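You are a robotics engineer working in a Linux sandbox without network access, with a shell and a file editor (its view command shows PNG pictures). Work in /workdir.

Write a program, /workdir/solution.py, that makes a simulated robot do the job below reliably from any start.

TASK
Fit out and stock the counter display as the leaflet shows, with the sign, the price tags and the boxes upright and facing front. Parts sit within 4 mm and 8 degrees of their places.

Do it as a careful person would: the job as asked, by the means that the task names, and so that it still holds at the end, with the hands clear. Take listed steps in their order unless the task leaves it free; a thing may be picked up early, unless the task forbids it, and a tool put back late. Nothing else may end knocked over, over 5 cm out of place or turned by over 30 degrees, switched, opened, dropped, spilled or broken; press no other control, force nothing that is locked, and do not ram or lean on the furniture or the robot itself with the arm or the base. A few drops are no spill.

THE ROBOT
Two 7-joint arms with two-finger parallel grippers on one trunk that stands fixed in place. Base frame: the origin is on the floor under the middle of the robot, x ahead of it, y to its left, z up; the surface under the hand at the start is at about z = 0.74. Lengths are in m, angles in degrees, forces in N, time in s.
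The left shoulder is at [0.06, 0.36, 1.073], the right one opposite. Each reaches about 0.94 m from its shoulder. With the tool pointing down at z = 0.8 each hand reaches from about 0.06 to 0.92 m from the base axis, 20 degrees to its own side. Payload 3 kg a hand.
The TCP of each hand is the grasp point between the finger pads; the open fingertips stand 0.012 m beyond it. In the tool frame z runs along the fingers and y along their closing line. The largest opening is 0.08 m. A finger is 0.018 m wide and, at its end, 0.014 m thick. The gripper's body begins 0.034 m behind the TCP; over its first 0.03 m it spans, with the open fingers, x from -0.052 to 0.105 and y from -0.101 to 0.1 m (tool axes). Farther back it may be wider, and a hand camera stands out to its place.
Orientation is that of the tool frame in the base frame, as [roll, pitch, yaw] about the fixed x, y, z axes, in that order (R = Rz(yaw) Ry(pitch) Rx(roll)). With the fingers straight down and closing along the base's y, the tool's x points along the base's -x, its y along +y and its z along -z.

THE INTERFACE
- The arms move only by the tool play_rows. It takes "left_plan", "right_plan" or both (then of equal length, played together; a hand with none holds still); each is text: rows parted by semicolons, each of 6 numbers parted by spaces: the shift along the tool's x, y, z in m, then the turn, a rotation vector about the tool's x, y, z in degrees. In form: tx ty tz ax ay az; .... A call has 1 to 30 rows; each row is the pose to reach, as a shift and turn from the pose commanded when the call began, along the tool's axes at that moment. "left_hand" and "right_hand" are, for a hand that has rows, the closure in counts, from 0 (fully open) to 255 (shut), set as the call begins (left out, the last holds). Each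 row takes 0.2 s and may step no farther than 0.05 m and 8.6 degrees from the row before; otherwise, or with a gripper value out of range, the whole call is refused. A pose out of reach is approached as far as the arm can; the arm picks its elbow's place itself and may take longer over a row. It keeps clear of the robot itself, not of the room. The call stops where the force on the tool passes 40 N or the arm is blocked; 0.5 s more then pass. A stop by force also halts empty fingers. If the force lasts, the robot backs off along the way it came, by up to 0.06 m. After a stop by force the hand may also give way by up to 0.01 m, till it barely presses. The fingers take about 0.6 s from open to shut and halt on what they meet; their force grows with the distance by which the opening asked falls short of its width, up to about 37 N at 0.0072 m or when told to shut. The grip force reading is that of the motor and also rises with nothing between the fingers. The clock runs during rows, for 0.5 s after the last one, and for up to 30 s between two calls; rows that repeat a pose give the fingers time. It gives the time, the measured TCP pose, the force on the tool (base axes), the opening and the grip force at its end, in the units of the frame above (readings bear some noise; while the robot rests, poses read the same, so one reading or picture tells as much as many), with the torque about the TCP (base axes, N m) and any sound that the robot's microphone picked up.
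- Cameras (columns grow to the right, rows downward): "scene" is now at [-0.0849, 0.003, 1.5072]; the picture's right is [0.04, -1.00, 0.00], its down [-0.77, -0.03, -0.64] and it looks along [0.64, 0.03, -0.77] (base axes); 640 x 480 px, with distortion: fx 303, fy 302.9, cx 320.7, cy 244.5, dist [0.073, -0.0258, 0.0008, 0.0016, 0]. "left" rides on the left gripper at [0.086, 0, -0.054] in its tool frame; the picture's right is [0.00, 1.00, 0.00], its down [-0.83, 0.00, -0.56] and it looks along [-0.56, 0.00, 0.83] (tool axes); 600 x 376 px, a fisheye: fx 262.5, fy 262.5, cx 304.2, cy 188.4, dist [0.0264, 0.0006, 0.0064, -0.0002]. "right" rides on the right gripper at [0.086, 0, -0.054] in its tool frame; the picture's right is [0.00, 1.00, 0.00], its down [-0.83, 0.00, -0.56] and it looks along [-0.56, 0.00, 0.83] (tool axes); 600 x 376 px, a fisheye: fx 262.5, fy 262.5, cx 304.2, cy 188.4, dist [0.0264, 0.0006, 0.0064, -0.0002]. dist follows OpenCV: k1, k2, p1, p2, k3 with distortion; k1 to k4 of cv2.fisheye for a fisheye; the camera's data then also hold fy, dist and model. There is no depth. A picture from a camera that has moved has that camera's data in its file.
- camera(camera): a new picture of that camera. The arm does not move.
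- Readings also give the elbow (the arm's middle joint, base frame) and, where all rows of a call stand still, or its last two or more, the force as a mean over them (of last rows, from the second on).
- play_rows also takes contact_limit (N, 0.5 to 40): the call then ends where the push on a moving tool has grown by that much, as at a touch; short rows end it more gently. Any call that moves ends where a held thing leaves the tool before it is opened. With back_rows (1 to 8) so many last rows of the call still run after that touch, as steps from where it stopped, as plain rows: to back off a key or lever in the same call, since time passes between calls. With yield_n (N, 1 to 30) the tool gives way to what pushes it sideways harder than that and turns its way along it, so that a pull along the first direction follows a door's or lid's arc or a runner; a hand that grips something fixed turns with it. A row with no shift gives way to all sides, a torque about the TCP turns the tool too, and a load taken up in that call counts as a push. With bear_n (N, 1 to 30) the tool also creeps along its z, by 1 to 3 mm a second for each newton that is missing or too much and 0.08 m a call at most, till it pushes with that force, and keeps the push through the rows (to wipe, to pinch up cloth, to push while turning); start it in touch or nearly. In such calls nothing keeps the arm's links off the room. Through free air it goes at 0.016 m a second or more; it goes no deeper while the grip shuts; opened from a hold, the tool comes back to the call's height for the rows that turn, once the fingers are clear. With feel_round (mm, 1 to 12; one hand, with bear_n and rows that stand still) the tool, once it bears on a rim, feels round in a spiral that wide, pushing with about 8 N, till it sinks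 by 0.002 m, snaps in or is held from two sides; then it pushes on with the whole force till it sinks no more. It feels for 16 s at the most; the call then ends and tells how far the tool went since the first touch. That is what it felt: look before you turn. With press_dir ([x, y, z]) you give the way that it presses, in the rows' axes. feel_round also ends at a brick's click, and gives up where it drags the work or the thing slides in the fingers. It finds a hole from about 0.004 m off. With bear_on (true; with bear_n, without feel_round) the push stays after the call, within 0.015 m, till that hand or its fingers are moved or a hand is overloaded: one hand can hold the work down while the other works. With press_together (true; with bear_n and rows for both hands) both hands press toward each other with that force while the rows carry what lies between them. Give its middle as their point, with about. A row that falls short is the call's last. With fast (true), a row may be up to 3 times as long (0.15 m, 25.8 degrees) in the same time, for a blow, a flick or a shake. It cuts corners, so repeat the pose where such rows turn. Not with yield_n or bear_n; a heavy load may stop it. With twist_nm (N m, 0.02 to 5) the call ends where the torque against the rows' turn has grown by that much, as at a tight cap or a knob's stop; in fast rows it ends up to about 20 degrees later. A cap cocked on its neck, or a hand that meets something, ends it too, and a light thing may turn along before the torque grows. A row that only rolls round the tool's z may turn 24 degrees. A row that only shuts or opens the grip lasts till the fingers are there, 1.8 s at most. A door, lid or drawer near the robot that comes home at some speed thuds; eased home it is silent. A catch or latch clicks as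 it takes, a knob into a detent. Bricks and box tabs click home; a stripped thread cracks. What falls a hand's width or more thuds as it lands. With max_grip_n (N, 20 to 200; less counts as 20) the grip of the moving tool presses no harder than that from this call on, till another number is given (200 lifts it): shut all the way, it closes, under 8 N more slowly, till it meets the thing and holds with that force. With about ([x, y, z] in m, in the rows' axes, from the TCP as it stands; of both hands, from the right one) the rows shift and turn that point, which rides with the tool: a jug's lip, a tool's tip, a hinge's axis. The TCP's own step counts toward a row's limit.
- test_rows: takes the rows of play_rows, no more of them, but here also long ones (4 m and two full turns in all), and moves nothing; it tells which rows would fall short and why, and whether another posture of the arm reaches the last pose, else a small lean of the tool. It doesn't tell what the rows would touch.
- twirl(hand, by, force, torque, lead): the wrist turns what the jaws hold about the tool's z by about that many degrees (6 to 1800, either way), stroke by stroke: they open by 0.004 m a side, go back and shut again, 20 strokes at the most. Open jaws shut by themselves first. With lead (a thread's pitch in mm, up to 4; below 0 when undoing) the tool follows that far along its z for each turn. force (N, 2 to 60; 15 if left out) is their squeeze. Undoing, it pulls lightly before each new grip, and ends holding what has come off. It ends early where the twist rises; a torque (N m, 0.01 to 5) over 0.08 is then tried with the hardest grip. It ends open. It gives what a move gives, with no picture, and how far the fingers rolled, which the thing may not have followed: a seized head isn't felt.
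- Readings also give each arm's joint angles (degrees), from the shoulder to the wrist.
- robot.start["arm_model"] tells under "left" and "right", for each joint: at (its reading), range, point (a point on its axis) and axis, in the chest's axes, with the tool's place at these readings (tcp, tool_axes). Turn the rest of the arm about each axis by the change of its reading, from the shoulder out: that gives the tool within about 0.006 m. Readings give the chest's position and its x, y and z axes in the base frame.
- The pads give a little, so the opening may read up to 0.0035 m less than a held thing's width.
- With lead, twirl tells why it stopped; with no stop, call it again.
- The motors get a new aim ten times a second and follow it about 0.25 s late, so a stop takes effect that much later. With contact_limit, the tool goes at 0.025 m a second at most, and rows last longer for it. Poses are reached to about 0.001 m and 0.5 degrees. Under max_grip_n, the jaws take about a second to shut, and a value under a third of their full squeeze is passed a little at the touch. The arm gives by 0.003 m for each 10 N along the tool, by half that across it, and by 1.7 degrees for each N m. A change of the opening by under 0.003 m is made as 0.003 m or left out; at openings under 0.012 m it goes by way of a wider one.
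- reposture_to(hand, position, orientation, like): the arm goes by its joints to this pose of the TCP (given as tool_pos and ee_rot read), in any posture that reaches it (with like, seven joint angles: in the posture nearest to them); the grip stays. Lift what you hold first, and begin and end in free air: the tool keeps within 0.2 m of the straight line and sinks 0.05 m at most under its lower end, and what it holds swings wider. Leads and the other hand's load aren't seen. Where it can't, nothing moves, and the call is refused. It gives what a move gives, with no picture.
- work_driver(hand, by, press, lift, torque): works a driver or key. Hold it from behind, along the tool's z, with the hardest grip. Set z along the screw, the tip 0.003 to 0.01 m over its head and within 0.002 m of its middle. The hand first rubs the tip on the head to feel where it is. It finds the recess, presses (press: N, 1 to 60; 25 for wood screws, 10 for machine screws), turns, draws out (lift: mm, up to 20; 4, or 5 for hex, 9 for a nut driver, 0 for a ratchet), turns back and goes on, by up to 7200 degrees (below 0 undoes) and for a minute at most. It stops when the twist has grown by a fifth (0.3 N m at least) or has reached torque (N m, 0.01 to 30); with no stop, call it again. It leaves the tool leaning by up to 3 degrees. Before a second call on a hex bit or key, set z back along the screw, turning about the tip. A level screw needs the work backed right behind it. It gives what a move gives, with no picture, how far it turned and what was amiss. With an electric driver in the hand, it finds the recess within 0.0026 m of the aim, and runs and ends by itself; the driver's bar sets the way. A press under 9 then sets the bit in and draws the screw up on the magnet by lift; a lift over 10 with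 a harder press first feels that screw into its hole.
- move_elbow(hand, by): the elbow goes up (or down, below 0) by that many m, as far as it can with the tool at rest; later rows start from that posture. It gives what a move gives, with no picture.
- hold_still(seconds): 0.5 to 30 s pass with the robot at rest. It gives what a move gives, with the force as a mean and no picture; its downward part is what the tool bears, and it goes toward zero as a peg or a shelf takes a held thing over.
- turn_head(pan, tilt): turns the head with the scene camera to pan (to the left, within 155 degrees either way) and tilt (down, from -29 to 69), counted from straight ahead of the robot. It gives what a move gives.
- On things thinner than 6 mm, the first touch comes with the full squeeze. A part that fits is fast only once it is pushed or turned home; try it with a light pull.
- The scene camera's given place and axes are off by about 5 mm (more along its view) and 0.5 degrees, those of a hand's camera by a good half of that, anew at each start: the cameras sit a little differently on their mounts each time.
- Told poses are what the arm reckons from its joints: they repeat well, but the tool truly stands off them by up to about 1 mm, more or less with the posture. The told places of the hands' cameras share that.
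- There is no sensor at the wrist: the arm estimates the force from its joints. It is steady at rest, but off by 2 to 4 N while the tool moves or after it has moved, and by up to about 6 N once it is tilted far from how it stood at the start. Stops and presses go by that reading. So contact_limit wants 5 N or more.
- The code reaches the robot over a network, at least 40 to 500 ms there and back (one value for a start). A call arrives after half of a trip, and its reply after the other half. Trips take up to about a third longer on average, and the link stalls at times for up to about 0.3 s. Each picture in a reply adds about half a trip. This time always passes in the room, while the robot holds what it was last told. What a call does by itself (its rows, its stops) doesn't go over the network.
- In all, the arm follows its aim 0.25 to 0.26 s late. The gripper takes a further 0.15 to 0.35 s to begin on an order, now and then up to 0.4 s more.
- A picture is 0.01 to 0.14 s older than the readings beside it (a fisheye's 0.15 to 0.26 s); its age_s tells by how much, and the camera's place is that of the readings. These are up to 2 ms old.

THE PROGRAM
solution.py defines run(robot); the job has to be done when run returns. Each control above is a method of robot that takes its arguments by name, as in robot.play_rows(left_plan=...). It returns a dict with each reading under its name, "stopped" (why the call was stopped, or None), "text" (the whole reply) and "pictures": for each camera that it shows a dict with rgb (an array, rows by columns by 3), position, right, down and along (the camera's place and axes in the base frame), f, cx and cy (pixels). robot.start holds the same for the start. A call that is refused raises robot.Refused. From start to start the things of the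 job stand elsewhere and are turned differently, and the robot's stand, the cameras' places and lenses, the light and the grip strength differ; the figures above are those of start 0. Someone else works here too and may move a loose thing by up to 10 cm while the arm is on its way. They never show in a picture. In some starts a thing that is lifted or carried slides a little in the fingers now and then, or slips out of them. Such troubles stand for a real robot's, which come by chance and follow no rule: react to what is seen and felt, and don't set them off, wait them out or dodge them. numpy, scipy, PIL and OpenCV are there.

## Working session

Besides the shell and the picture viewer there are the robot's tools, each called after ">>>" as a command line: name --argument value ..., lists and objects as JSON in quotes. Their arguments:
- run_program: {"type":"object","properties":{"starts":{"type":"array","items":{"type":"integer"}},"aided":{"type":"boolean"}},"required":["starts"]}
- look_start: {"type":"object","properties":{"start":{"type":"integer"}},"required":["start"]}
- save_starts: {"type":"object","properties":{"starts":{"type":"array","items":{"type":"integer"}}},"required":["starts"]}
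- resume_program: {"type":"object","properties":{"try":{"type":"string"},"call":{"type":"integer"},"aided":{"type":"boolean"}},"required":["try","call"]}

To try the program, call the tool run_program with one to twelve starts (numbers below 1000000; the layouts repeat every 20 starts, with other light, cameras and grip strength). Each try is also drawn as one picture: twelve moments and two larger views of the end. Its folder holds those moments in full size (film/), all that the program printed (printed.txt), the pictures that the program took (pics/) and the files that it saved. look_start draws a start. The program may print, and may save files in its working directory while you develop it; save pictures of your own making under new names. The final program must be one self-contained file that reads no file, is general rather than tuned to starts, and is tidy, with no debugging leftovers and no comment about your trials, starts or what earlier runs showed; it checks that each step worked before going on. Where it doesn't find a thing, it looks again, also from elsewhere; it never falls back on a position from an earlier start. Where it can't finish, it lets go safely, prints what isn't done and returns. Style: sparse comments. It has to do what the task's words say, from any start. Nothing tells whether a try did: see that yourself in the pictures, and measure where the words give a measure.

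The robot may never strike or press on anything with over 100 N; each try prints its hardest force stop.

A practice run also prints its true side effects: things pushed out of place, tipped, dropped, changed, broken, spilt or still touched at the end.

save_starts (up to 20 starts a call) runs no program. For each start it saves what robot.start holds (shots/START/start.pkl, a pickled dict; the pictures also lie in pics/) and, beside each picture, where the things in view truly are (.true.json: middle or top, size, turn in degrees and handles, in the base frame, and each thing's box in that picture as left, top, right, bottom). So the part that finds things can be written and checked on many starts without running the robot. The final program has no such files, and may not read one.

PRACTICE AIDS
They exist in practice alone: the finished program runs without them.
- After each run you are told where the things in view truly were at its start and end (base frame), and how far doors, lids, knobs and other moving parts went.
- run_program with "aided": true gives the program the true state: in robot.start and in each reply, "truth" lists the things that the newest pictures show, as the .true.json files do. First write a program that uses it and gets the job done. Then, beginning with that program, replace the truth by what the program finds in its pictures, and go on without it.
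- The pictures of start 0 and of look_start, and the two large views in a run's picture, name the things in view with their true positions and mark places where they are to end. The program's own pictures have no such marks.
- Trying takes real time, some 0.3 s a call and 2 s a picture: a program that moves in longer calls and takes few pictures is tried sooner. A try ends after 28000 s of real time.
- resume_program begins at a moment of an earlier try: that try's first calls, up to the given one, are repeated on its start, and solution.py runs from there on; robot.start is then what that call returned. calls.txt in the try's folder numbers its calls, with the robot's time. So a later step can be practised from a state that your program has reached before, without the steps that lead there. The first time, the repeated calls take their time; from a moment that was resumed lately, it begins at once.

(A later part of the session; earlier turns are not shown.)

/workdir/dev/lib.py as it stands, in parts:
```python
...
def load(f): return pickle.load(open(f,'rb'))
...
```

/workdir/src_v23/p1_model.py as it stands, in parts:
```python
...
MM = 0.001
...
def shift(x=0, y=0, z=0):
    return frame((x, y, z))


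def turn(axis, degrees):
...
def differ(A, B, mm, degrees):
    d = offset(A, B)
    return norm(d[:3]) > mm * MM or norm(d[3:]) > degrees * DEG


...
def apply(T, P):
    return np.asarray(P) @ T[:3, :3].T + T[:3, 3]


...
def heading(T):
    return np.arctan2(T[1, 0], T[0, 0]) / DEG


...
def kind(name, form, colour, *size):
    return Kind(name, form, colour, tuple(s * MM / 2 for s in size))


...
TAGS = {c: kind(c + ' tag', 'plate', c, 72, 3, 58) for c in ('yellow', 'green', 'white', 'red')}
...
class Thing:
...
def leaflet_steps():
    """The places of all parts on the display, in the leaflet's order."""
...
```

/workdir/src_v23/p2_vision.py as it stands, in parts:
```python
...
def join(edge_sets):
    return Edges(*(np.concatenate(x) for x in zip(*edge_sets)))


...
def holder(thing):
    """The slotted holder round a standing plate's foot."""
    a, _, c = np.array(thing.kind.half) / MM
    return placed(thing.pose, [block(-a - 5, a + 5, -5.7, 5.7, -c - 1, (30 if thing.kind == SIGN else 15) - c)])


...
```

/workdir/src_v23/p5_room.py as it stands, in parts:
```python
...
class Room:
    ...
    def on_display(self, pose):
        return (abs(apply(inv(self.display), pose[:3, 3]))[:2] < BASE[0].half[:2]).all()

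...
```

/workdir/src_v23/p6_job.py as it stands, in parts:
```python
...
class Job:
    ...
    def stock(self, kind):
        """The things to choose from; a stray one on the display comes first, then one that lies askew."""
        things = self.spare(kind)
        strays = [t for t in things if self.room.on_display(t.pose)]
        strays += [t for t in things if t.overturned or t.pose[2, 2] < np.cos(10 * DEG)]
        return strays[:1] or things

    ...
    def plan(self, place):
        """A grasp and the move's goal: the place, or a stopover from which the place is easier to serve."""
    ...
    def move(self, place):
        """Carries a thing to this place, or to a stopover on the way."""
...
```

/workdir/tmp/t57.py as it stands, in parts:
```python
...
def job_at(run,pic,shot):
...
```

>>> run_program --starts '[114,133,153,159,168,194,241,242,243,244,245,246]' --aided true

```text
start 114: the program ran to its end; ended at 1473 s after 679 calls; force stops 0; side effects: none; picture: runs/052_start114/film.png
truly, at the start (base frame, m): counter display middle [0.69, 0.01, 0.797], turned -91.0 degrees; white price tag middle [0.431, -0.029, 0.779], turned -90.0 degrees; red price tag middle [0.431, 0.191, 0.779], turned -90.0 degrees; yellow price tag middle [0.431, -0.139, 0.779], turned -90.0 degrees; green price tag middle [0.431, 0.081, 0.779], turned -90.0 degrees; shelf divider middle [0.489, 0.202, 0.784], turned -90.0 degrees; shelf divider middle [0.489, -0.148, 0.784], turned -90.0 degrees; header sign middle [0.489, 0.027, 0.825], turned -90.0 degrees; mini cling film roll middle [0.515, 0.365, 0.767], turned 1.0 degrees; mini cling film roll middle [0.517, 0.453, 0.767], turned -3.0 degrees; mini cling film roll middle [0.518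, 0.541, 0.767], turned 0.0 degrees; mini cling film box middle [0.74, 0.341, 0.766], turned 0.0 degrees; mini cling film box middle [0.741, 0.416, 0.766], turned -2.0 degrees; mini cling film box middle [0.742, 0.491, 0.766], turned 0.0 degrees; mini cling film box middle [0.744, 0.566, 0.766], turned -2.0 degrees; snack bag roll middle [0.528, -0.3, 0.767], turned -179.0 degrees
truly, at the end (base frame, m): counter display middle [0.69, 0.01, 0.797], turned -91.0 degrees; white price tag middle [0.546, 0.125, 0.777], turned -91.0 degrees; red price tag middle [0.542, -0.099, 0.777], turned -91.0 degrees; yellow price tag middle [0.694, 0.122, 0.838], turned -91.0 degrees; green price tag middle [0.69, -0.102, 0.838], turned -91.0 degrees; shelf divider middle [0.764, 0.009, 0.859], turned -1.0 degrees; shelf divider middle [0.617, 0.011, 0.798], turned 179.0 degrees; header sign middle [0.839, 0.008, 0.9], turned -91.0 degrees; mini cling film roll middle [0.587, 0.124, 0.787], turned 89.0 degrees; mini cling film roll middle [0.619, 0.124, 0.821], turned -91.0 degrees; mini cling film roll middle [0.65, 0.123, 0.787], turned -91.0 degrees; mini cling film box middle [0.737, 0.122, 0.847], turned -91.0 degrees; mini cling film box middle [0.797, 0.122, 0.892], turned -91.0 degrees; mini cling film box middle [0.736, 0.122, 0.892], turned -90.0 degrees; snack bag roll middle [0.615, -0.102, 0.82], turned -91.0 degrees; snack bag roll middle [0.647, -0.102, 0.787], turned 89.0 degrees
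The display is fitted out and stocked.

start 133: the program ran to its end; ended at 1552 s after 714 calls; force stops 0; side effects: none; picture: runs/052_start133/film.png
truly, at the start (base frame, m): counter display middle [0.599, 0.038, 0.797], turned -87.0 degrees; white price tag middle [0.298, -0.023, 0.779], turned -90.0 degrees; red price tag middle [0.297, 0.197, 0.779], turned -90.0 degrees; yellow price tag middle [0.298, -0.133, 0.779], turned -90.0 degrees; green price tag middle [0.297, 0.087, 0.779], turned -90.0 degrees; shelf divider middle [0.355, 0.207, 0.784], turned -90.0 degrees; shelf divider middle [0.356, -0.143, 0.784], turned -90.0 degrees; header sign middle [0.356, 0.032, 0.825], turned -90.0 degrees; mini cling film roll middle [0.408, 0.356, 0.767], turned 1.0 degrees; mini cling film roll middle [0.409, 0.444, 0.767], turned -3.0 degrees; mini cling film roll middle [0.41, 0.532, 0.767], turned 0.0 degrees; mini cling film box middle [0.633, 0.333, 0.766], turned 0.0 degrees; mini cling film box middle [0.634, 0.408, 0.766], turned -2.0 degrees; mini cling film box middle [0.635, 0.483, 0.766], turned 0.0 degrees; mini cling film box middle [0.635, 0.558, 0.766], turned -2.0 degrees; snack bag roll middle [0.445, -0.329, 0.767], turned -175.0 degrees
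truly, at the end (base frame, m): counter display middle [0.599, 0.038, 0.797], turned -87.0 degrees; white price tag middle [0.447, 0.143, 0.777], turned -87.0 degrees; red price tag middle [0.459, -0.083, 0.777], turned -86.0 degrees; yellow price tag middle [0.594, 0.151, 0.838], turned -87.0 degrees; green price tag middle [0.607, -0.074, 0.838], turned -87.0 degrees; shelf divider middle [0.526, 0.034, 0.798], turned 3.0 degrees; shelf divider middle [0.673, 0.042, 0.859], turned -177.0 degrees; header sign middle [0.746, 0.045, 0.9], turned -87.0 degrees; mini cling film roll middle [0.552, 0.148, 0.787], turned -87.0 degrees; mini cling film roll middle [0.52, 0.146, 0.821], turned -87.0 degrees; mini cling film roll middle [0.489, 0.145, 0.787], turned -87.0 degrees; mini cling film box middle [0.637, 0.153, 0.892], turned -87.0 degrees; mini cling film box middle [0.637, 0.153, 0.847], turned -87.0 degrees; mini cling film box middle [0.699, 0.155, 0.892], turned -87.0 degrees; snack bag roll middle [0.563, -0.078, 0.787], turned -87.0 degrees; snack bag roll middle [0.531, -0.078, 0.821], turned 93.0 degrees
The display is fitted out and stocked.

start 153: the program ran to its end; ended at 1466 s after 732 calls; force stops 0; side effects: none; picture: runs/052_start153/film.png
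truly, at the start (base frame, m): counter display middle [0.599, 0.038, 0.797], turned -87.0 degrees; white price tag middle [0.298, -0.023, 0.779], turned -90.0 degrees; red price tag middle [0.297, 0.197, 0.779], turned -90.0 degrees; yellow price tag middle [0.298, -0.133, 0.779], turned -90.0 degrees; green price tag middle [0.297, 0.087, 0.779], turned -90.0 degrees; shelf divider middle [0.355, 0.207, 0.784], turned -90.0 degrees; shelf divider middle [0.356, -0.143, 0.784], turned -90.0 degrees; header sign middle [0.356, 0.032, 0.825], turned -90.0 degrees; mini cling film roll middle [0.408, 0.356, 0.767], turned 1.0 degrees; mini cling film roll middle [0.409, 0.444, 0.767], turned -3.0 degrees; mini cling film roll middle [0.41, 0.532, 0.767], turned 0.0 degrees; mini cling film box middle [0.633, 0.333, 0.766], turned 0.0 degrees; mini cling film box middle [0.634, 0.408, 0.766], turned -2.0 degrees; mini cling film box middle [0.635, 0.483, 0.766], turned 0.0 degrees; mini cling film box middle [0.635, 0.558, 0.766], turned -2.0 degrees; snack bag roll middle [0.445, -0.329, 0.767], turned -175.0 degrees
truly, at the end (base frame, m): counter display middle [0.599, 0.038, 0.797], turned -87.0 degrees; white price tag middle [0.447, 0.143, 0.777], turned -87.0 degrees; red price tag middle [0.458, -0.083, 0.777], turned -87.0 degrees; yellow price tag middle [0.595, 0.15, 0.838], turned -87.0 degrees; green price tag middle [0.607, -0.074, 0.838], turned -87.0 degrees; shelf divider middle [0.526, 0.034, 0.798], turned 3.0 degrees; shelf divider middle [0.673, 0.042, 0.859], turned -177.0 degrees; header sign middle [0.746, 0.045, 0.9], turned -87.0 degrees; mini cling film roll middle [0.552, 0.15, 0.787], turned 93.0 degrees; mini cling film roll middle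 [0.488, 0.145, 0.787], turned 93.0 degrees; mini cling film roll middle [0.52, 0.147, 0.821], turned -87.0 degrees; mini cling film box middle [0.637, 0.153, 0.892], turned -87.0 degrees; mini cling film box middle [0.637, 0.152, 0.847], turned -87.0 degrees; mini cling film box middle [0.7, 0.154, 0.892], turned -87.0 degrees; snack bag roll middle [0.563, -0.076, 0.787], turned 93.0 degrees; snack bag roll middle [0.5, -0.08, 0.787], turned 93.0 degrees
The display is fitted out and stocked.

start 159: the program ran to its end; ended at 1423 s after 739 calls; force stops 0; side effects: none; picture: runs/052_start159/film.png
truly, at the start (base frame, m): counter display middle [0.706, 0.05, 0.797], turned -91.0 degrees; white price tag middle [0.433, -0.024, 0.779], turned -83.0 degrees; red price tag middle [0.408, 0.194, 0.779], turned -83.0 degrees; yellow price tag middle [0.446, -0.134, 0.779], turned -83.0 degrees; green price tag middle [0.421, 0.085, 0.779], turned -83.0 degrees; shelf divider middle [0.465, 0.211, 0.784], turned -83.0 degrees; shelf divider middle [0.505, -0.137, 0.784], turned -83.0 degrees; header sign middle [0.485, 0.037, 0.825], turned -83.0 degrees; mini cling film roll middle [0.515, 0.374, 0.767], turned 2.0 degrees; mini cling film roll middle [0.515, 0.462, 0.767], turned -2.0 degrees; mini cling film roll middle [0.515, 0.55, 0.767], turned 1.0 degrees; mini cling film box middle [0.74, 0.354, 0.766], turned 1.0 degrees; mini cling film box middle [0.74, 0.429, 0.766], turned -1.0 degrees; mini cling film box middle [0.74, 0.504, 0.766], turned 1.0 degrees; mini cling film box middle [0.74, 0.579, 0.766], turned -1.0 degrees; snack bag roll middle [0.566, -0.327, 0.767], turned -179.0 degrees
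truly, at the end (base frame, m): counter display middle [0.706, 0.05, 0.797], turned -91.0 degrees; white price tag middle [0.561, 0.164, 0.777], turned -91.0 degrees; red price tag middle [0.558, -0.06, 0.777], turned -91.0 degrees; yellow price tag middle [0.709, 0.163, 0.838], turned -91.0 degrees; green price tag middle [0.706, -0.062, 0.838], turned -90.0 degrees; shelf divider middle [0.781, 0.049, 0.859], turned 179.0 degrees; shelf divider middle [0.632, 0.051, 0.798], turned 180.0 degrees; header sign middle [0.852, 0.047, 0.9], turned -91.0 degrees; mini cling film roll middle [0.633, 0.162, 0.82], turned -91.0 degrees; mini cling film roll middle [0.602, 0.164, 0.787], turned -91.0 degrees; mini cling film roll middle [0.665, 0.162, 0.787], turned -91.0 degrees; mini cling film box middle [0.751, 0.161, 0.892], turned -90.0 degrees; mini cling film box middle [0.812, 0.16, 0.892], turned -90.0 degrees; mini cling film box middle [0.75, 0.16, 0.847], turned -90.0 degrees; snack bag roll middle [0.663, -0.061, 0.787], turned -91.0 degrees; snack bag roll middle [0.599, -0.06, 0.787], turned -91.0 degrees
box, front: stopped in row 6 (left hand): the held thing left the tool; the commanded pose is now the measured one
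The display is fitted out and stocked.

start 168: the program ran to its end; ended at 1688 s after 817 calls; force stops 0; side effects: none; picture: runs/052_start168/film.png
truly, at the start (base frame, m): counter display middle [0.723, 0.112, 0.797], turned -8.0 degrees; white price tag middle [0.355, 0.069, 0.779], turned -91.0 degrees; red price tag middle [0.358, 0.289, 0.779], turned -91.0 degrees; yellow price tag middle [0.353, -0.041, 0.779], turned -91.0 degrees; green price tag middle [0.356, 0.179, 0.779], turned -91.0 degrees; shelf divider middle [0.416, 0.298, 0.784], turned -91.0 degrees; shelf divider middle [0.411, -0.052, 0.784], turned -91.0 degrees; header sign middle [0.414, 0.123, 0.825], turned -91.0 degrees; mini cling film roll middle [0.43, 0.453, 0.767], turned 4.0 degrees; mini cling film roll middle [0.426, 0.54, 0.767], turned 0.0 degrees; mini cling film roll middle [0.422, 0.628, 0.767], turned 3.0 degrees; mini cling film box middle [0.655, 0.442, 0.766], turned 3.0 degrees; mini cling film box middle [0.652, 0.517, 0.766], turned 1.0 degrees; mini cling film box middle [0.649, 0.592, 0.766], turned 3.0 degrees; mini cling film box middle [0.645, 0.667, 0.766], turned 1.0 degrees; snack bag roll middle [0.416, -0.204, 0.767], turned -180.0 degrees
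truly, at the end (base frame, m): counter display middle [0.723, 0.112, 0.797], turned -8.0 degrees; white price tag middle [0.591, -0.017, 0.777], turned -8.0 degrees; red price tag middle [0.815, -0.049, 0.777], turned -8.0 degrees; yellow price tag middle [0.612, 0.129, 0.838], turned -8.0 degrees; green price tag middle [0.835, 0.098, 0.838], turned -8.0 degrees; shelf divider middle [0.734, 0.186, 0.859], turned -98.0 degrees; shelf divider middle [0.713, 0.039, 0.798], turned -98.0 degrees; header sign middle [0.744, 0.257, 0.9], turned -8.0 degrees; mini cling film roll middle [0.606, 0.086, 0.787], turned 172.0 degrees; mini cling film roll middle [0.602, 0.055, 0.821], turned -8.0 degrees; mini cling film roll middle [0.596, 0.023, 0.787], turned -8.0 degrees; mini cling film box middle [0.627, 0.232, 0.847], turned -8.0 degrees; mini cling film box middle [0.627, 0.232, 0.892], turned -8.0 degrees; mini cling film box middle [0.618, 0.171, 0.892], turned -8.0 degrees; mini cling film box middle [0.618, 0.171, 0.847], turned -7.0 degrees; snack bag roll middle [0.829, 0.055, 0.787], turned -8.0 degrees
green tag: stopped in row 4 (left hand): the held thing left the tool; the commanded pose is now the measured one
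The display is fitted out and stocked.

start 194: the program ran to its end; ended at 1460 s after 708 calls; force stops 0; side effects: none; picture: runs/052_start194/film.png
truly, at the start (base frame, m): counter display middle [0.69, 0.01, 0.797], turned -91.0 degrees; white price tag middle [0.431, -0.029, 0.779], turned -90.0 degrees; red price tag middle [0.431, 0.191, 0.779], turned -90.0 degrees; yellow price tag middle [0.431, -0.139, 0.779], turned -90.0 degrees; green price tag middle [0.431, 0.081, 0.779], turned -90.0 degrees; shelf divider middle [0.489, 0.201, 0.784], turned -90.0 degrees; shelf divider middle [0.489, -0.149, 0.784], turned -90.0 degrees; header sign middle [0.489, 0.026, 0.825], turned -90.0 degrees; mini cling film roll middle [0.515, 0.365, 0.767], turned 1.0 degrees; mini cling film roll middle [0.517, 0.453, 0.767], turned -3.0 degrees; mini cling film roll middle [0.518, 0.541, 0.767], turned 0.0 degrees; mini cling film box middle [0.74, 0.341, 0.766], turned 0.0 degrees; mini cling film box middle [0.741, 0.416, 0.766], turned -2.0 degrees; mini cling film box middle [0.743, 0.491, 0.766], turned 0.0 degrees; mini cling film box middle [0.744, 0.566, 0.766], turned -2.0 degrees; snack bag roll middle [0.528, -0.3, 0.767], turned -179.0 degrees
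truly, at the end (base frame, m): counter display middle [0.69, 0.01, 0.797], turned -91.0 degrees; white price tag middle [0.546, 0.125, 0.777], turned -91.0 degrees; red price tag middle [0.542, -0.1, 0.777], turned -91.0 degrees; yellow price tag middle [0.694, 0.122, 0.838], turned -91.0 degrees; green price tag middle [0.69, -0.103, 0.838], turned -91.0 degrees; shelf divider middle [0.766, 0.008, 0.859], turned -1.0 degrees; shelf divider middle [0.617, 0.011, 0.798], turned 179.0 degrees; header sign middle [0.837, 0.006, 0.9], turned -91.0 degrees; mini cling film roll middle [0.587, 0.124, 0.787], turned 89.0 degrees; mini cling film roll middle [0.619, 0.123, 0.821], turned -91.0 degrees; mini cling film roll middle [0.65, 0.123, 0.787], turned -91.0 degrees; mini cling film box middle [0.737, 0.123, 0.847], turned -91.0 degrees; mini cling film box middle [0.798, 0.12, 0.892], turned -91.0 degrees; mini cling film box middle [0.737, 0.122, 0.892], turned -91.0 degrees; snack bag roll middle [0.647, -0.103, 0.787], turned -91.0 degrees; snack bag roll middle [0.615, -0.102, 0.82], turned -91.0 degrees
The display is fitted out and stocked.

start 241: the program ran to its end; ended at 1349 s after 696 calls; force stops 0; side effects: none; picture: runs/052_start241/film.png
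truly, at the start (base frame, m): counter display middle [0.605, 0.03, 0.797], turned -95.0 degrees; white price tag middle [0.304, -0.023, 0.779], turned -92.0 degrees; red price tag middle [0.313, 0.196, 0.779], turned -92.0 degrees; yellow price tag middle [0.3, -0.133, 0.779], turned -92.0 degrees; green price tag middle [0.309, 0.086, 0.779], turned -92.0 degrees; shelf divider middle [0.371, 0.204, 0.784], turned -92.0 degrees; shelf divider middle [0.357, -0.146, 0.784], turned -92.0 degrees; header sign middle [0.364, 0.029, 0.825], turned -92.0 degrees; mini cling film roll middle [0.432, 0.363, 0.767], turned 2.0 degrees; mini cling film roll middle [0.432, 0.451, 0.767], turned -2.0 degrees; mini cling film roll middle [0.432, 0.539, 0.767], turned 1.0 degrees; mini cling film box middle [0.657, 0.343, 0.766], turned 1.0 degrees; mini cling film box middle [0.657, 0.418, 0.766], turned -1.0 degrees; mini cling film box middle [0.657, 0.493, 0.766], turned 0.0 degrees; mini cling film box middle [0.657, 0.568, 0.766], turned -2.0 degrees; snack bag roll middle [0.513, -0.305, 0.767], turned -176.0 degrees
truly, at the end (base frame, m): counter display middle [0.605, 0.03, 0.797], turned -95.0 degrees; white price tag middle [0.468, 0.154, 0.777], turned -94.0 degrees; red price tag middle [0.45, -0.071, 0.777], turned -95.0 degrees; yellow price tag middle [0.616, 0.142, 0.838], turned -95.0 degrees; green price tag middle [0.598, -0.082, 0.838], turned -95.0 degrees; shelf divider middle [0.532, 0.036, 0.798], turned -5.0 degrees; shelf divider middle [0.679, 0.024, 0.859], turned -5.0 degrees; header sign middle [0.752, 0.017, 0.9], turned -95.0 degrees; mini cling film roll middle [0.573, 0.146, 0.787], turned -95.0 degrees; mini cling film roll middle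 [0.509, 0.15, 0.787], turned 85.0 degrees; mini cling film roll middle [0.541, 0.148, 0.82], turned -95.0 degrees; mini cling film box middle [0.658, 0.139, 0.847], turned -95.0 degrees; mini cling film box middle [0.722, 0.133, 0.892], turned -95.0 degrees; mini cling film box middle [0.658, 0.138, 0.892], turned -94.0 degrees; snack bag roll middle [0.554, -0.08, 0.787], turned -95.0 degrees; snack bag roll middle [0.491, -0.073, 0.787], turned 85.0 degrees
The display is fitted out and stocked.

start 242: the program ran to its end; ended at 1364 s after 707 calls; force stops 0; side effects: none; picture: runs/052_start242/film.png
truly, at the start (base frame, m): counter display middle [0.611, 0.172, 0.797], turned -91.0 degrees; white price tag middle [0.335, 0.139, 0.779], turned -91.0 degrees; red price tag middle [0.339, 0.359, 0.779], turned -91.0 degrees; yellow price tag middle [0.333, 0.029, 0.779], turned -91.0 degrees; green price tag middle [0.337, 0.249, 0.779], turned -91.0 degrees; shelf divider middle [0.398, 0.368, 0.784], turned -91.0 degrees; shelf divider middle [0.391, 0.018, 0.784], turned -91.0 degrees; header sign middle [0.394, 0.193, 0.825], turned -91.0 degrees; mini cling film roll middle [0.437, 0.518, 0.767], turned 2.0 degrees; mini cling film roll middle [0.437, 0.606, 0.767], turned -2.0 degrees; mini cling film roll middle [0.436, 0.694, 0.767], turned 1.0 degrees; mini cling film box middle [0.662, 0.499, 0.766], turned 1.0 degrees; mini cling film box middle [0.662, 0.574, 0.766], turned -1.0 degrees; mini cling film box middle [0.661, 0.649, 0.766], turned 1.0 degrees; mini cling film box middle [0.661, 0.724, 0.766], turned -1.0 degrees; snack bag roll middle [0.459, -0.159, 0.767], turned -179.0 degrees
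truly, at the end (base frame, m): counter display middle [0.611, 0.171, 0.797], turned -91.0 degrees; white price tag middle [0.468, 0.288, 0.777], turned -91.0 degrees; red price tag middle [0.463, 0.063, 0.777], turned -91.0 degrees; yellow price tag middle [0.616, 0.285, 0.838], turned -91.0 degrees; green price tag middle [0.61, 0.059, 0.838], turned -91.0 degrees; shelf divider middle [0.685, 0.169, 0.859], turned -1.0 degrees; shelf divider middle [0.538, 0.173, 0.798], turned 179.0 degrees; header sign middle [0.759, 0.167, 0.9], turned -91.0 degrees; mini cling film roll middle [0.541, 0.286, 0.82], turned 89.0 degrees; mini cling film roll middle [0.509, 0.288, 0.787], turned 89.0 degrees; mini cling film roll middle [0.573, 0.285, 0.787], turned -91.0 degrees; mini cling film box middle [0.66, 0.284, 0.892], turned -91.0 degrees; mini cling film box middle [0.659, 0.283, 0.847], turned -91.0 degrees; mini cling film box middle [0.721, 0.281, 0.892], turned -92.0 degrees; mini cling film box middle [0.722, 0.281, 0.847], turned -91.0 degrees; snack bag roll middle [0.535, 0.061, 0.82], turned -91.0 degrees
top box, front: stopped in row 6 (left hand): the held thing left the tool; the commanded pose is now the measured one
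The display is fitted out and stocked.

start 243: the program ran to its end; ended at 1334 s after 687 calls; force stops 0; side effects: none; picture: runs/052_start243/film.png
truly, at the start (base frame, m): counter display middle [0.675, 0.076, 0.797], turned -90.0 degrees; white price tag middle [0.371, 0.005, 0.779], turned -94.0 degrees; red price tag middle [0.385, 0.224, 0.779], turned -94.0 degrees; yellow price tag middle [0.364, -0.105, 0.779], turned -94.0 degrees; green price tag middle [0.378, 0.115, 0.779], turned -94.0 degrees; shelf divider middle [0.443, 0.231, 0.784], turned -94.0 degrees; shelf divider middle [0.421, -0.119, 0.784], turned -94.0 degrees; header sign middle [0.432, 0.056, 0.825], turned -94.0 degrees; mini cling film roll middle [0.47, 0.405, 0.767], turned 6.0 degrees; mini cling film roll middle [0.465, 0.492, 0.767], turned 2.0 degrees; mini cling film roll middle [0.459, 0.58, 0.767], turned 5.0 degrees; mini cling film box middle [0.696, 0.398, 0.766], turned 5.0 degrees; mini cling film box middle [0.691, 0.473, 0.766], turned 3.0 degrees; mini cling film box middle [0.687, 0.548, 0.766], turned 4.0 degrees; mini cling film box middle [0.682, 0.623, 0.766], turned 2.0 degrees; snack bag roll middle [0.529, -0.272, 0.767], turned -178.0 degrees
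truly, at the end (base frame, m): counter display middle [0.675, 0.076, 0.797], turned -90.0 degrees; white price tag middle [0.529, 0.188, 0.777], turned -90.0 degrees; red price tag middle [0.53, -0.038, 0.777], turned -90.0 degrees; yellow price tag middle [0.677, 0.189, 0.838], turned -90.0 degrees; green price tag middle [0.678, -0.035, 0.838], turned -89.0 degrees; shelf divider middle [0.75, 0.077, 0.859], turned 0.0 degrees; shelf divider middle [0.602, 0.076, 0.798], turned 180.0 degrees; header sign middle [0.822, 0.076, 0.9], turned -90.0 degrees; mini cling film roll middle [0.57, 0.189, 0.787], turned 90.0 degrees; mini cling film roll middle [0.601, 0.189, 0.82], turned -90.0 degrees; mini cling film roll middle [0.633, 0.188, 0.787], turned -90.0 degrees; mini cling film box middle [0.72, 0.189, 0.892], turned -90.0 degrees; mini cling film box middle [0.716, 0.189, 0.847], turned -90.0 degrees; mini cling film box middle [0.781, 0.189, 0.892], turned -89.0 degrees; mini cling film box middle [0.781, 0.189, 0.847], turned -90.0 degrees; snack bag roll middle [0.603, -0.035, 0.82], turned -90.0 degrees
The display is fitted out and stocked.

start 244: the program ran to its end; ended at 1381 s after 712 calls; force stops 0; side effects: none; picture: runs/052_start244/film.png
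truly, at the start (base frame, m): counter display middle [0.58, 0.059, 0.797], turned -90.0 degrees; white price tag middle [0.314, 0.021, 0.779], turned -88.0 degrees; red price tag middle [0.305, 0.241, 0.779], turned -88.0 degrees; yellow price tag middle [0.319, -0.089, 0.779], turned -88.0 degrees; green price tag middle [0.31, 0.131, 0.779], turned -88.0 degrees; shelf divider middle [0.363, 0.254, 0.784], turned -88.0 degrees; shelf divider middle [0.377, -0.096, 0.784], turned -88.0 degrees; header sign middle [0.37, 0.079, 0.825], turned -88.0 degrees; mini cling film roll middle [0.41, 0.409, 0.767], turned 4.0 degrees; mini cling film roll middle [0.407, 0.497, 0.767], turned 0.0 degrees; mini cling film roll middle [0.404, 0.585, 0.767], turned 3.0 degrees; mini cling film box middle [0.636, 0.397, 0.766], turned 3.0 degrees; mini cling film box middle [0.633, 0.472, 0.766], turned 1.0 degrees; mini cling film box middle [0.631, 0.547, 0.766], turned 3.0 degrees; mini cling film box middle [0.628, 0.622, 0.766], turned 1.0 degrees; snack bag roll middle [0.4, -0.257, 0.767], turned -177.0 degrees
truly, at the end (base frame, m): counter display middle [0.58, 0.059, 0.797], turned -90.0 degrees; white price tag middle [0.433, 0.171, 0.777], turned -89.0 degrees; red price tag middle [0.435, -0.054, 0.777], turned -90.0 degrees; yellow price tag middle [0.581, 0.172, 0.838], turned -90.0 degrees; green price tag middle [0.583, -0.053, 0.838], turned -90.0 degrees; shelf divider middle [0.506, 0.058, 0.798], turned 0.0 degrees; shelf divider middle [0.655, 0.06, 0.859], turned -180.0 degrees; header sign middle [0.727, 0.059, 0.9], turned -90.0 degrees; mini cling film roll middle [0.537, 0.171, 0.787], turned 90.0 degrees; mini cling film roll middle [0.505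, 0.171, 0.82], turned -90.0 degrees; mini cling film roll middle [0.474, 0.17, 0.787], turned -90.0 degrees; mini cling film box middle [0.622, 0.171, 0.892], turned -90.0 degrees; mini cling film box middle [0.621, 0.171, 0.847], turned -90.0 degrees; mini cling film box middle [0.684, 0.172, 0.892], turned -89.0 degrees; snack bag roll middle [0.539, -0.055, 0.787], turned 90.0 degrees; snack bag roll middle [0.475, -0.056, 0.787], turned 90.0 degrees
The display is fitted out and stocked.

start 245: the program ran to its end; ended at 1401 s after 711 calls; force stops 0; side effects: none; picture: runs/052_start245/film.png
truly, at the start (base frame, m): counter display middle [0.578, 0.053, 0.797], turned -91.0 degrees; white price tag middle [0.316, -0.004, 0.779], turned -88.0 degrees; red price tag middle [0.309, 0.216, 0.779], turned -88.0 degrees; yellow price tag middle [0.319, -0.114, 0.779], turned -88.0 degrees; green price tag middle [0.312, 0.106, 0.779], turned -88.0 degrees; shelf divider middle [0.367, 0.227, 0.784], turned -88.0 degrees; shelf divider middle [0.378, -0.122, 0.784], turned -88.0 degrees; header sign middle [0.372, 0.053, 0.825], turned -88.0 degrees; mini cling film roll middle [0.414, 0.41, 0.767], turned 0.0 degrees; mini cling film roll middle [0.417, 0.498, 0.767], turned -4.0 degrees; mini cling film roll middle [0.42, 0.585, 0.767], turned -1.0 degrees; mini cling film box middle [0.639, 0.382, 0.766], turned -1.0 degrees; mini cling film box middle [0.641, 0.457, 0.766], turned -3.0 degrees; mini cling film box middle [0.644, 0.532, 0.766], turned -1.0 degrees; mini cling film box middle [0.646, 0.607, 0.766], turned -3.0 degrees; snack bag roll middle [0.452, -0.284, 0.767], turned -178.0 degrees
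truly, at the end (base frame, m): counter display middle [0.578, 0.053, 0.797], turned -91.0 degrees; white price tag middle [0.434, 0.169, 0.777], turned -91.0 degrees; red price tag middle [0.43, -0.057, 0.777], turned -91.0 degrees; yellow price tag middle [0.582, 0.166, 0.838], turned -91.0 degrees; green price tag middle [0.578, -0.059, 0.838], turned -91.0 degrees; shelf divider middle [0.505, 0.054, 0.798], turned -1.0 degrees; shelf divider middle [0.653, 0.052, 0.859], turned -1.0 degrees; header sign middle [0.725, 0.05, 0.9], turned -91.0 degrees; mini cling film roll middle [0.539, 0.167, 0.787], turned 89.0 degrees; mini cling film roll middle [0.507, 0.167, 0.821], turned -91.0 degrees; mini cling film roll middle [0.475, 0.168, 0.787], turned -91.0 degrees; mini cling film box middle [0.625, 0.164, 0.892], turned -91.0 degrees; mini cling film box middle [0.624, 0.165, 0.847], turned -91.0 degrees; mini cling film box middle [0.686, 0.163, 0.892], turned -91.0 degrees; snack bag roll middle [0.534, -0.058, 0.787], turned -91.0 degrees; snack bag roll middle [0.47, -0.058, 0.787], turned -91.0 degrees
The display is fitted out and stocked.

start 246: the program ran to its end; ended at 1448 s after 740 calls; force stops 0; side effects: none; picture: runs/052_start246/film.png
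truly, at the start (base frame, m): counter display middle [0.584, 0.145, 0.797], turned -91.0 degrees; white price tag middle [0.314, 0.073, 0.779], turned -90.0 degrees; red price tag middle [0.314, 0.293, 0.779], turned -90.0 degrees; yellow price tag middle [0.314, -0.037, 0.779], turned -90.0 degrees; green price tag middle [0.314, 0.183, 0.779], turned -90.0 degrees; shelf divider middle [0.372, 0.303, 0.784], turned -90.0 degrees; shelf divider middle [0.372, -0.047, 0.784], turned -90.0 degrees; header sign middle [0.372, 0.128, 0.825], turned -90.0 degrees; mini cling film roll middle [0.412, 0.467, 0.767], turned 0.0 degrees; mini cling film roll middle [0.415, 0.555, 0.767], turned -4.0 degrees; mini cling film roll middle [0.417, 0.643, 0.767], turned -1.0 degrees; mini cling film box middle [0.637, 0.44, 0.766], turned -1.0 degrees; mini cling film box middle [0.639, 0.515, 0.766], turned -3.0 degrees; mini cling film box middle [0.641, 0.59, 0.766], turned -1.0 degrees; mini cling film box middle [0.643, 0.665, 0.766], turned -3.0 degrees; snack bag roll middle [0.428, -0.205, 0.767], turned 178.0 degrees
truly, at the end (base frame, m): counter display middle [0.583, 0.144, 0.797], turned -90.0 degrees; white price tag middle [0.437, 0.256, 0.777], turned -90.0 degrees; red price tag middle [0.437, 0.031, 0.777], turned -90.0 degrees; yellow price tag middle [0.585, 0.257, 0.838], turned -90.0 degrees; green price tag middle [0.585, 0.032, 0.838], turned -90.0 degrees; shelf divider middle [0.51, 0.144, 0.798], turned 0.0 degrees; shelf divider middle [0.657, 0.144, 0.859], turned 180.0 degrees; header sign middle [0.731, 0.143, 0.9], turned -90.0 degrees; mini cling film roll middle [0.51, 0.257, 0.821], turned -90.0 degrees; mini cling film roll middle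 [0.479, 0.256, 0.787], turned 89.0 degrees; mini cling film roll middle [0.542, 0.257, 0.787], turned -90.0 degrees; mini cling film box middle [0.628, 0.257, 0.892], turned -90.0 degrees; mini cling film box middle [0.628, 0.257, 0.847], turned -90.0 degrees; mini cling film box middle [0.689, 0.255, 0.892], turned -90.0 degrees; snack bag roll middle [0.541, 0.032, 0.787], turned -90.0 degrees; snack bag roll middle [0.51, 0.032, 0.82], turned 90.0 degrees
The display is fitted out and stocked.
```

```bash
cd /workdir && grep FINAL runs/052_*/log.txt | cut -c1-260; python3 dev/anom.py '052_*' | grep -v ' scan ' | grep -v 'down p' | grep -v ORIENT | grep -E '^==|note|hunt|shown|again' | cut -c1-170
```

```text
runs/052_start114/log.txt:FINAL 2 unseen; sign [0.0 1.7 1.4]; red tag [-1.6 -0.9 -0.4]
runs/052_start133/log.txt:FINAL 2 unseen; sign [0.9 -0.1 1.1]; red roll, back [1.4 -0.1 0.3]
runs/052_start153/log.txt:FINAL 2 unseen; top box, back [2.0 1.5 0.2]; silver roll, back [-1.8 1.1 0.3]
runs/052_start159/log.txt:FINAL 2 unseen; red roll, front [-1.5 -1.9 0.2]; box, front [2.1 -1.1 0.1]
runs/052_start168/log.txt:FINAL 2 unseen; silver roll, front [-1.1 -1.5 0.3]; sign [0.9 -0.8 1.1]
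runs/052_start194/log.txt:FINAL 2 unseen; sign [1.6 -0.3 1.3]; box, front [-1.3 1.1 0.4]
runs/052_start241/log.txt:FINAL 2 unseen; top box, back [0.3 2.7 0.2]; silver roll, front [0.7 -1.3 0.3]
runs/052_start242/log.txt:FINAL 2 unseen; box, back [0.0 3.0 0.2]; top box, front [-1.6 2.4 0.2]
runs/052_start243/log.txt:FINAL 2 unseen; box, front [-0.3 -2.4 0.1]; red roll, top [-1.9 0.5 -0.8]
runs/052_start244/log.txt:FINAL 2 unseen; red roll, front [1.7 -1.8 0.2]; box, front [0.8 -2.2 0.1]
runs/052_start245/log.txt:FINAL 2 unseen; red roll, front [0.7 -1.6 0.3]; silver roll, front [-0.4 -1.2 0.3]
runs/052_start246/log.txt:FINAL 2 unseen; sign [0.8 0.7 1.1]; top box, back [1.3 0.3 0.2]
== 052_start114
  shown p23 #95 sup1.00 [-3.0 0.0 -15.6 0.0 -0.3 0.0] e1.00 true[-0.6 -0.3 0.0] y0 t0 th0 n79
== 052_start133
  shown p47 #248 sup0.91 [4.3 0.0 -14.0 -0.0 -1.0 -0.0] e0.96 true[-0.1 -0.7 0.8] y-0 t1 th0 n51
  shown p56 #297 sup0.98 [-6.2 0.0 -8.8 0.0 -7.6 0.0] e1.00 true[-0.1 1.5 -1.2] y0 t8 th-0 n54
== 052_start153
  note p142 #696 STRAIGHTEN [0.0 -2.2 0.0 0.0 0.0 1.3]
  note p143 #709 off [1.7 2.4 0.1 -0.0 -0.2 -1.3] true[2.1 2.2 0.2] y-1 t0
  note p143 #709 STRAIGHTEN [0.0 -2.4 -0.0 0.0 0.0 1.3]
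  note p146 #727 off [0.4 -3.4 -0.1 -0.0 -0.0 0.0]
== 052_start159
  note p65 #347 CARRY stopped in row 6 (left hand): the held thing left the tool
  note p148 #713 off [0.8 3.1 0.1 0.0 -0.6 -0.8] true[1.2 3.4 0.1] y-0 t0
  note p148 #713 STRAIGHTEN [0.0 -3.1 -0.0 0.0 0.0 0.8]
== 052_start168
  again p31 #143 sup0.84 [1.0 4.7 0.7 0.0 0.1 0.0] e0.80 true[-0.1 -2.2 0.4] y-0 t2
  note p31 #143 off [0.8 4.6 0.7 -0.0 0.1 0.0] true[0.8 2.5 1.1] y-0 t2
  note p46 #227 CARRY stopped in row 4 (left hand): the held thing left the tool
  again p53 #263 sup0.97 [12.6 0.9 8.7 0.0 15.1 0.3] e0.93 true[-0.4 0.5 -0.7] y-0 t15
  shown p64 #320 sup0.74 [3.3 -0.0 -10.3 -0.0 -2.2 0.0] e0.66 true[0.7 0.1 0.4] y0 t3 th-0 n42
  shown p73 #372 sup1.00 [-1.0 0.0 -13.0 0.0 4.5 -0.0] e1.00 true[-0.2 -0.1 -1.2] y-0 t14 th-0 n56
== 052_start194
  shown p17 #63 sup1.00 [-0.1 -0.0 -25.5 -0.0 2.5 -0.0] e1.00 true[-1.0 -0.3 0.8] y-0 t2 th0 n79
  note p40 #200 off [-0.2 -3.2 0.0 0.0 -0.0 -0.7] true[-1.0 -2.4 0.3] y-0 t3
== 052_start241
  note p136 #671 off [0.2 3.0 -0.0 0.0 -0.5 -1.0] true[0.3 3.7 0.2] y-0 t0
  note p136 #671 STRAIGHTEN [0.0 -3.0 0.0 0.0 0.0 1.0]
== 052_start242
  note p31 #145 off [1.6 -2.5 2.0 1.9 -0.0 -0.0] true[0.9 -3.2 1.1] y0 t2
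  note p81 #383 CARRY stopped in row 6 (left hand): the held thing left the tool
== 052_start243
== 052_start244
  note p136 #674 off [1.9 2.3 0.1 0.0 -0.5 -0.6] true[1.6 2.0 0.1] y-0 t0
  note p136 #674 STRAIGHTEN [0.0 -2.3 -0.0 0.0 0.0 0.6]
  note p137 #687 off [1.1 2.9 0.2 -0.0 -0.4 -0.4] true[1.6 2.0 0.1] y-0 t0
  note p137 #687 STRAIGHTEN [0.0 -2.9 -0.0 0.0 0.0 0.4]
== 052_start245
== 052_start246
  shown p23 #103 sup1.00 [3.1 0.0 -19.8 -0.0 -0.2 0.0] e1.00 true[-0.1 -0.5 0.7] y-0 t10 th-0 n80
  shown p30 #144 sup0.99 [4.4 0.0 -10.3 0.0 2.8 0.0] e1.00 true[-0.4 0.2 0.7] y-1 t7 th-0 n79
```

```bash
cd /workdir && cat > tmp/t60.py <<'E'
exec(open('/workdir/dev/lib.py').read())
# history of the true offsets of each box, per run
steps={p.name:p for p in leaflet_steps()}
rows=[]
for run in sorted(sum([glob.glob('runs/'+a) for a in sys.argv[1:]],[])):
    E,R=load(run+'/ev.pkl')
    if 'Stopping' in open(run+'/printed.txt').read(): continue
    place=None; H={n:[] for n in steps if 'box' in n}
    for e in E:
        if e['what']=='grasp': place=e['place']
        if not e['truth'] or e['display'] is None: continue
        D=E[-1]['display']
        for n in H:
            G=D@steps[n].pose
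            c=[apply(inv(G),t['centre'])/MM for t in e['truth'] if t['name']=='mini cling film box']; c=[x for x in c if norm(x)<12 and abs(x[2])<1.5]
            if c and e['what'] in('post','again','note'): H[n].append((place,c[0][:2].round(1),e['call']))
    for n,h in H.items():
        if h:
            seq=[h[0]]+[b for a,b in zip(h,h[1:]) if norm(a[1]-b[1])>0.5]
            if norm(h[-1][1])>2.4 or max(norm(x[1]) for x in h)>3.2: print(run[5:],n,' -> '.join('%s %s'%(x[0][:14],x[1]) for x in seq))
E
python3 tmp/t60.py '04[67]_*' '05[012]_*' | cut -c1-230
```

```text
046_start151 top box, front top box, front [-1.4 -2.4]
046_start153 box, front box, front [-0.2  0.9] -> top box, front [0.8 0.8] -> top box, front [ 0.7 -0.2] -> top box, front [0.9 2.8]
046_start153 top box, back top box, back [2.1 1.4] -> top box, front [1.2 2.4]
046_start153 top box, front top box, front [-4.2  1.1] -> top box, front [ 0.6 -3.2] -> top box, front [ 0.7 -1.2]
046_start159 box, back box, back [1.  1.3] -> box, front [1.  3.3]
046_start160 box, front box, front [ 0.  -0.1] -> top box, front [0.1 2.9]
046_start160 top box, front top box, front [-0.1 -6.1] -> top box, front [-1.  -2.1]
047_start187 top box, front top box, front [ 0.2 -3.3] -> top box, front [ 1.3 -1.4]
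047_start200 box, back box, back [-3.6 -1.1] -> box, front [-2.5  1.9] -> box, front [-0.6 -2.1] -> top box, front [-0.6 -1.1] -> silver roll, t [ 0.4 -2.1]
050_start226 top box, back top box, back [1.1 1.9] -> silver roll, b [2.1 1.9]
051_start230 top box, back top box, back [ 1.  -0.9] -> top box, front [1.8 4.1] -> silver roll, t [1.9 2.1] -> silver roll, t [2.  0.1]
051_start238 box, back box, back [ 1.7 -0.1] -> top box, front [1.6 0.9] -> silver roll, b [ 1.7 -0.1] -> silver roll, t [ 1.8 -2.1] -> silver roll, t [ 1.8 -3.1]
051_start238 top box, back top box, back [ 2.7 -1. ] -> top box, front [2.4 6. ] -> silver roll, t [2.6 2. ] -> silver roll, t [ 2.7 -0. ]
051_start254 box, front box, front [ 0.7 -1.5] -> green roll, fr [ 1.7 -1.5] -> green roll, to [ 0.7 -1.5] -> silver roll, t [ 1.7 -2.5]
052_start114 box, front box, front [-0.1  2.4]
052_start153 top box, back top box, back [2.  0.2] -> top box, front [2.2 3.2] -> silver roll, b [2.1 2.2]
052_start159 top box, back top box, back [1.2 0.4] -> top box, front [1.2 3.4] -> silver roll, t [1.2 0.4]
052_start194 box, front box, front [-2.6  0.9]
052_start241 top box, back top box, back [-0.5  1.7] -> top box, front [0.3 3.7]
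052_start243 box, front box, front [ 0.1 -3.2]
```

```bash
cd /workdir && cat > tmp/t61.py <<'E'
import sys
args=sys.argv[1:]; sys.argv=sys.argv[:1]+['x']
exec(open('/workdir/tmp/t57.py').read())
def sim(run,shot,move,label,squeeze=30):
    job,_=job_at(run,0,shot); room=job.room; room.display=move(room.display); out=[]
    room.rack=[s for t in room.things if t.kind.form=='plate' for s in holder(t)]
    for a in job.body.arms.values(): a.squeeze=squeeze
    for place in job.steps:
        for k in range(3):
            try: g,via=job.plan(place)
            except Setback as s: out.append('**%s FAIL**'%place.name); t=job.stock(place.kind)[0]; t.pose=room.display@place.pose; job.done[place.name]=t; break
            if not room.on_display(g.thing.pose): job.emptied.append(Thing(g.thing.kind,g.thing.pose))
            g.thing.pose=via
            end=not differ(via,room.display@place.pose,1,1)
            if g.cost>8 or not end: out.append('%s %s%.0f%s'%(place.name,g.hand[0],g.cost,'' if end else '(via)'))
            if end: job.done[place.name]=g.thing; break
    print(label,(room.display[:2,3]).round(2),'%.0f:'%heading(room.display),'; '.join(out),flush=True)
if args[0]=='a':
    for run,shot in (('050_start220',0),('050_start227',7),('050_start228',8)):
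        sim(run,shot,lambda D:D@turn('z',180),'flip '+run[-3:])
    sim('050_start227',7,lambda D:shift(0.03,0,0)@D,'far side')
    sim('050_start220',0,lambda D:shift(0.05,0,0)@D,'far side')
else:
    sim('050_start239',19,lambda D:shift(0.03,0,0)@D,'far')
    sim('050_start239',19,lambda D:shift(0.01,0.13,0)@D@turn('z',8),'far left')
    sim('050_start234',14,lambda D:shift(0.02,-0.04,0)@D@turn('z',-8),'far right')
    sim('050_start227',7,lambda D:D@turn('z',-45),'diag')
    sim('050_start227',7,lambda D:D@turn('z',90),'back')
E
(python3 tmp/t61.py a > tmp/o1.txt 2>&1 &  python3 tmp/t61.py b > tmp/o2.txt 2>&1; wait); cat tmp/o1.txt tmp/o2.txt
```

```text
Still running in the background as job /tmp/bash_jobs.1000/214b39fc57a0 (pid 14912).
```

```bash
cd /workdir && cat tmp/o1.txt tmp/o2.txt
```

```text
flip 220 [ 0.7  -0.03] -179: **box, back FAIL**; **box, front FAIL**; top box, back l3(via); top box, back r16; **top box, front FAIL**; silver roll, back l9
flip 227 [0.74 0.13] -178: **box, back FAIL**; **box, front FAIL**; **top box, back FAIL**; top box, front l10; silver roll, back l9
far [0.74 0.05] -91: **sign FAIL**
far left [0.72 0.18] -83: box, back l11; top box, front l10; silver roll, back l9
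far right [ 0.71 -0.03] -99: **box, back FAIL**; **top box, back FAIL**
diag [0.74 0.13] -43: green tag l12; red tag l6(via); green roll, back l18; green roll, top r12
```

```bash
cd /workdir && cat tmp/o1.txt tmp/o2.txt; ps aux --sort=-%cpu | head -5 | cut -c1-150; cat /tmp/bash_jobs.1000/214b39fc57a0/rc
```

```text
flip 220 [ 0.7  -0.03] -179: **box, back FAIL**; **box, front FAIL**; top box, back l3(via); top box, back r16; **top box, front FAIL**; silver roll, back l9
flip 227 [0.74 0.13] -178: **box, back FAIL**; **box, front FAIL**; **top box, back FAIL**; top box, front l10; silver roll, back l9
flip 228 [0.72 0.11] 172: **box, back FAIL**; **box, front FAIL**; top box, back l11; **top box, front FAIL**; silver roll, back l9
far side [0.77 0.13] 2: red tag l6(via); red tag r17; **green roll, back FAIL**; green roll, front l9; green roll, top r2(via); green roll, top l8; red roll, back l12; red roll, front r8
far [0.74 0.05] -91: **sign FAIL**
far left [0.72 0.18] -83: box, back l11; top box, front l10; silver roll, back l9
far right [ 0.71 -0.03] -99: **box, back FAIL**; **top box, back FAIL**
diag [0.74 0.13] -43: green tag l12; red tag l6(via); green roll, back l18; green roll, top r12
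back [0.74 0.13] 92: **white tag FAIL**; **red tag FAIL**; green roll, front l13; green roll, top r12; red roll, back l9; **silver roll, back FAIL**; silver roll, front l9; silver roll, top l12
USER       PID %CPU %MEM    VSZ   RSS TTY      STAT START   TIME COMMAND
root         1  0.6  0.3  67324 14804 ?        S<Ll Dec27   6:15 /process_api --firecracker-init --addr 0.0.0.0:2024 --max-ws-buffer-size 32768 --bloc
root      1923  0.5  0.0      0     0 ?        I    Dec27   5:11 [kdamond.0]
```

```bash
cd /workdir && kill -- -$(cat /tmp/bash_jobs.1000/214b39fc57a0/pid); python3 - <<'E'
exec(open('/workdir/dev/lib.py').read())
import json
for n in range(20):
    T={}
    for f in glob.glob(f'shots/{n}/pics/*.true.json'):
        j=json.load(open(f)); j=j if isinstance(j,list) else j.get('things',j)
        for t in j: T.setdefault(t['name'],[]).append(t)
    st=load(f'shots/{n}/start.pkl')
    d=T['counter display'][0]; s=T['header sign'][0]; b=sorted(T['mini cling film box'],key=lambda t:t['centre'][1])[0]; r=sorted(T['snack bag roll'],key=lambda t:-t['centre'][1])[0]
    print(n,'disp',np.round(d['centre'][:2],3),d['yaw'],'| sign',np.round(s['centre'][:2],3),s['yaw'],'| rel',np.round(np.array(d['centre'][:2])-s['centre'][:2],3),'| box',np.round(b['centre'][:2],3),b['yaw'],'| red',np.round(r['centre'][:2],3),r['yaw'],'| chest',st['chest position'],set(T)-{'counter display','header sign','mini cling film box','snack bag roll','mini cling film roll','shelf divider'}-{c+' price tag' for c in TAGS})
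E
```

```text
0 disp [ 0.7  -0.03] 1.0 | sign [0.41 0.02] -93.0 | rel [ 0.28 -0.05] | box [0.64 0.35] 1.0 | red [ 0.42 -0.31] -177.0 | chest [0.0001, -0.0002, 1.073] set()
1 disp [0.6  0.03] -95.0 | sign [0.36 0.03] -92.0 | rel [0.24 0.  ] | box [0.66 0.34] 1.0 | red [ 0.51 -0.3 ] -176.0 | chest [-0.0, 0.0, 1.073] set()
2 disp [0.61 0.17] -91.0 | sign [0.39 0.19] -91.0 | rel [ 0.22 -0.02] | box [0.66 0.5 ] 2.0 | red [ 0.46 -0.16] -179.0 | chest [0.0001, 0.0, 1.073] set()
3 disp [0.68 0.08] -90.0 | sign [0.43 0.06] -94.0 | rel [0.24 0.02] | box [0.7 0.4] 5.0 | red [ 0.53 -0.27] -178.0 | chest [-0.0001, -0.0001, 1.0731] set()
4 disp [0.58 0.06] -90.0 | sign [0.37 0.08] -88.0 | rel [ 0.21 -0.02] | box [0.64 0.4 ] 3.0 | red [ 0.4  -0.26] -177.0 | chest [0.0, 0.0001, 1.0729] set()
5 disp [0.58 0.05] -91.0 | sign [0.37 0.05] -88.0 | rel [0.21 0.  ] | box [0.64 0.38] -1.0 | red [ 0.45 -0.28] -178.0 | chest [0.0, -0.0001, 1.073] set()
6 disp [0.58 0.14] -90.0 | sign [0.37 0.13] -90.0 | rel [0.21 0.02] | box [0.64 0.44] -1.0 | red [ 0.43 -0.2 ] 178.0 | chest [0.0, 0.0001, 1.073] set()
7 disp [0.74 0.14] 2.0 | sign [0.36 0.13] -89.0 | rel [0.38 0.01] | box [0.62 0.43] 0.0 | red [ 0.47 -0.21] -177.0 | chest [0.0, 0.0, 1.073] set()
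8 disp [0.72 0.11] -8.0 | sign [0.41 0.12] -91.0 | rel [ 0.31 -0.01] | box [0.66 0.44] 3.0 | red [ 0.42 -0.2 ] -180.0 | chest [-0.0001, 0.0001, 1.0731] set()
9 disp [0.63 0.11] -90.0 | sign [0.42 0.12] -90.0 | rel [ 0.21 -0.01] | box [0.69 0.43] 2.0 | red [ 0.5 -0.2] -178.0 | chest [0.0, 0.0, 1.0731] set()
10 disp [0.61 0.02] -93.0 | sign [0.39 0.03] -90.0 | rel [ 0.23 -0.01] | box [0.62 0.35] -1.0 | red [ 0.5  -0.33] -177.0 | chest [-0.0001, 0.0, 1.0728] set()
11 disp [0.63 0.1 ] -91.0 | sign [0.43 0.07] -90.0 | rel [0.2  0.02] | box [0.69 0.39] 0.0 | red [ 0.46 -0.26] -178.0 | chest [0.0001, -0.0002, 1.0731] set()
12 disp [0.65 0.17] -87.0 | sign [0.42 0.13] -90.0 | rel [0.23 0.04] | box [0.7  0.51] 4.0 | red [ 0.58 -0.15] -178.0 | chest [0.0001, 0.0001, 1.073] set()
13 disp [0.6  0.04] -87.0 | sign [0.36 0.03] -90.0 | rel [0.24 0.01] | box [0.63 0.33] 0.0 | red [ 0.45 -0.33] -175.0 | chest [0.0001, -0.0001, 1.0731] set()
14 disp [0.69 0.01] -91.0 | sign [0.49 0.03] -90.0 | rel [ 0.2  -0.02] | box [0.74 0.34] 0.0 | red [ 0.53 -0.3 ] -179.0 | chest [-0.0, 0.0001, 1.0731] set()
15 disp [0.59 0.1 ] -91.0 | sign [0.37 0.12] -90.0 | rel [ 0.21 -0.02] | box [0.65 0.43] -1.0 | red [ 0.41 -0.22] -176.0 | chest [-0.0, -0.0001, 1.0729] set()
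16 disp [0.64 0.08] -92.0 | sign [0.41 0.08] -88.0 | rel [0.23 0.01] | box [0.69 0.39] 0.0 | red [ 0.48 -0.27] -177.0 | chest [0.0002, -0.0, 1.0729] set()
17 disp [0.59 0.03] -93.0 | sign [0.37 0.03] -90.0 | rel [0.22 0.  ] | box [0.65 0.34] 4.0 | red [ 0.46 -0.3 ] 178.0 | chest [0.0, 0.0001, 1.073] set()
18 disp [0.59 0.16] -93.0 | sign [0.38 0.17] -90.0 | rel [ 0.21 -0.02] | box [0.65 0.5 ] 5.0 | red [ 0.46 -0.16] 178.0 | chest [-0.0, 0.0001, 1.073] set()
19 disp [0.71 0.05] -91.0 | sign [0.48 0.04] -83.0 | rel [0.22 0.01] | box [0.74 0.35] 1.0 | red [ 0.57 -0.33] -179.0 | chest [0.0002, 0.0001, 1.073] set()
```

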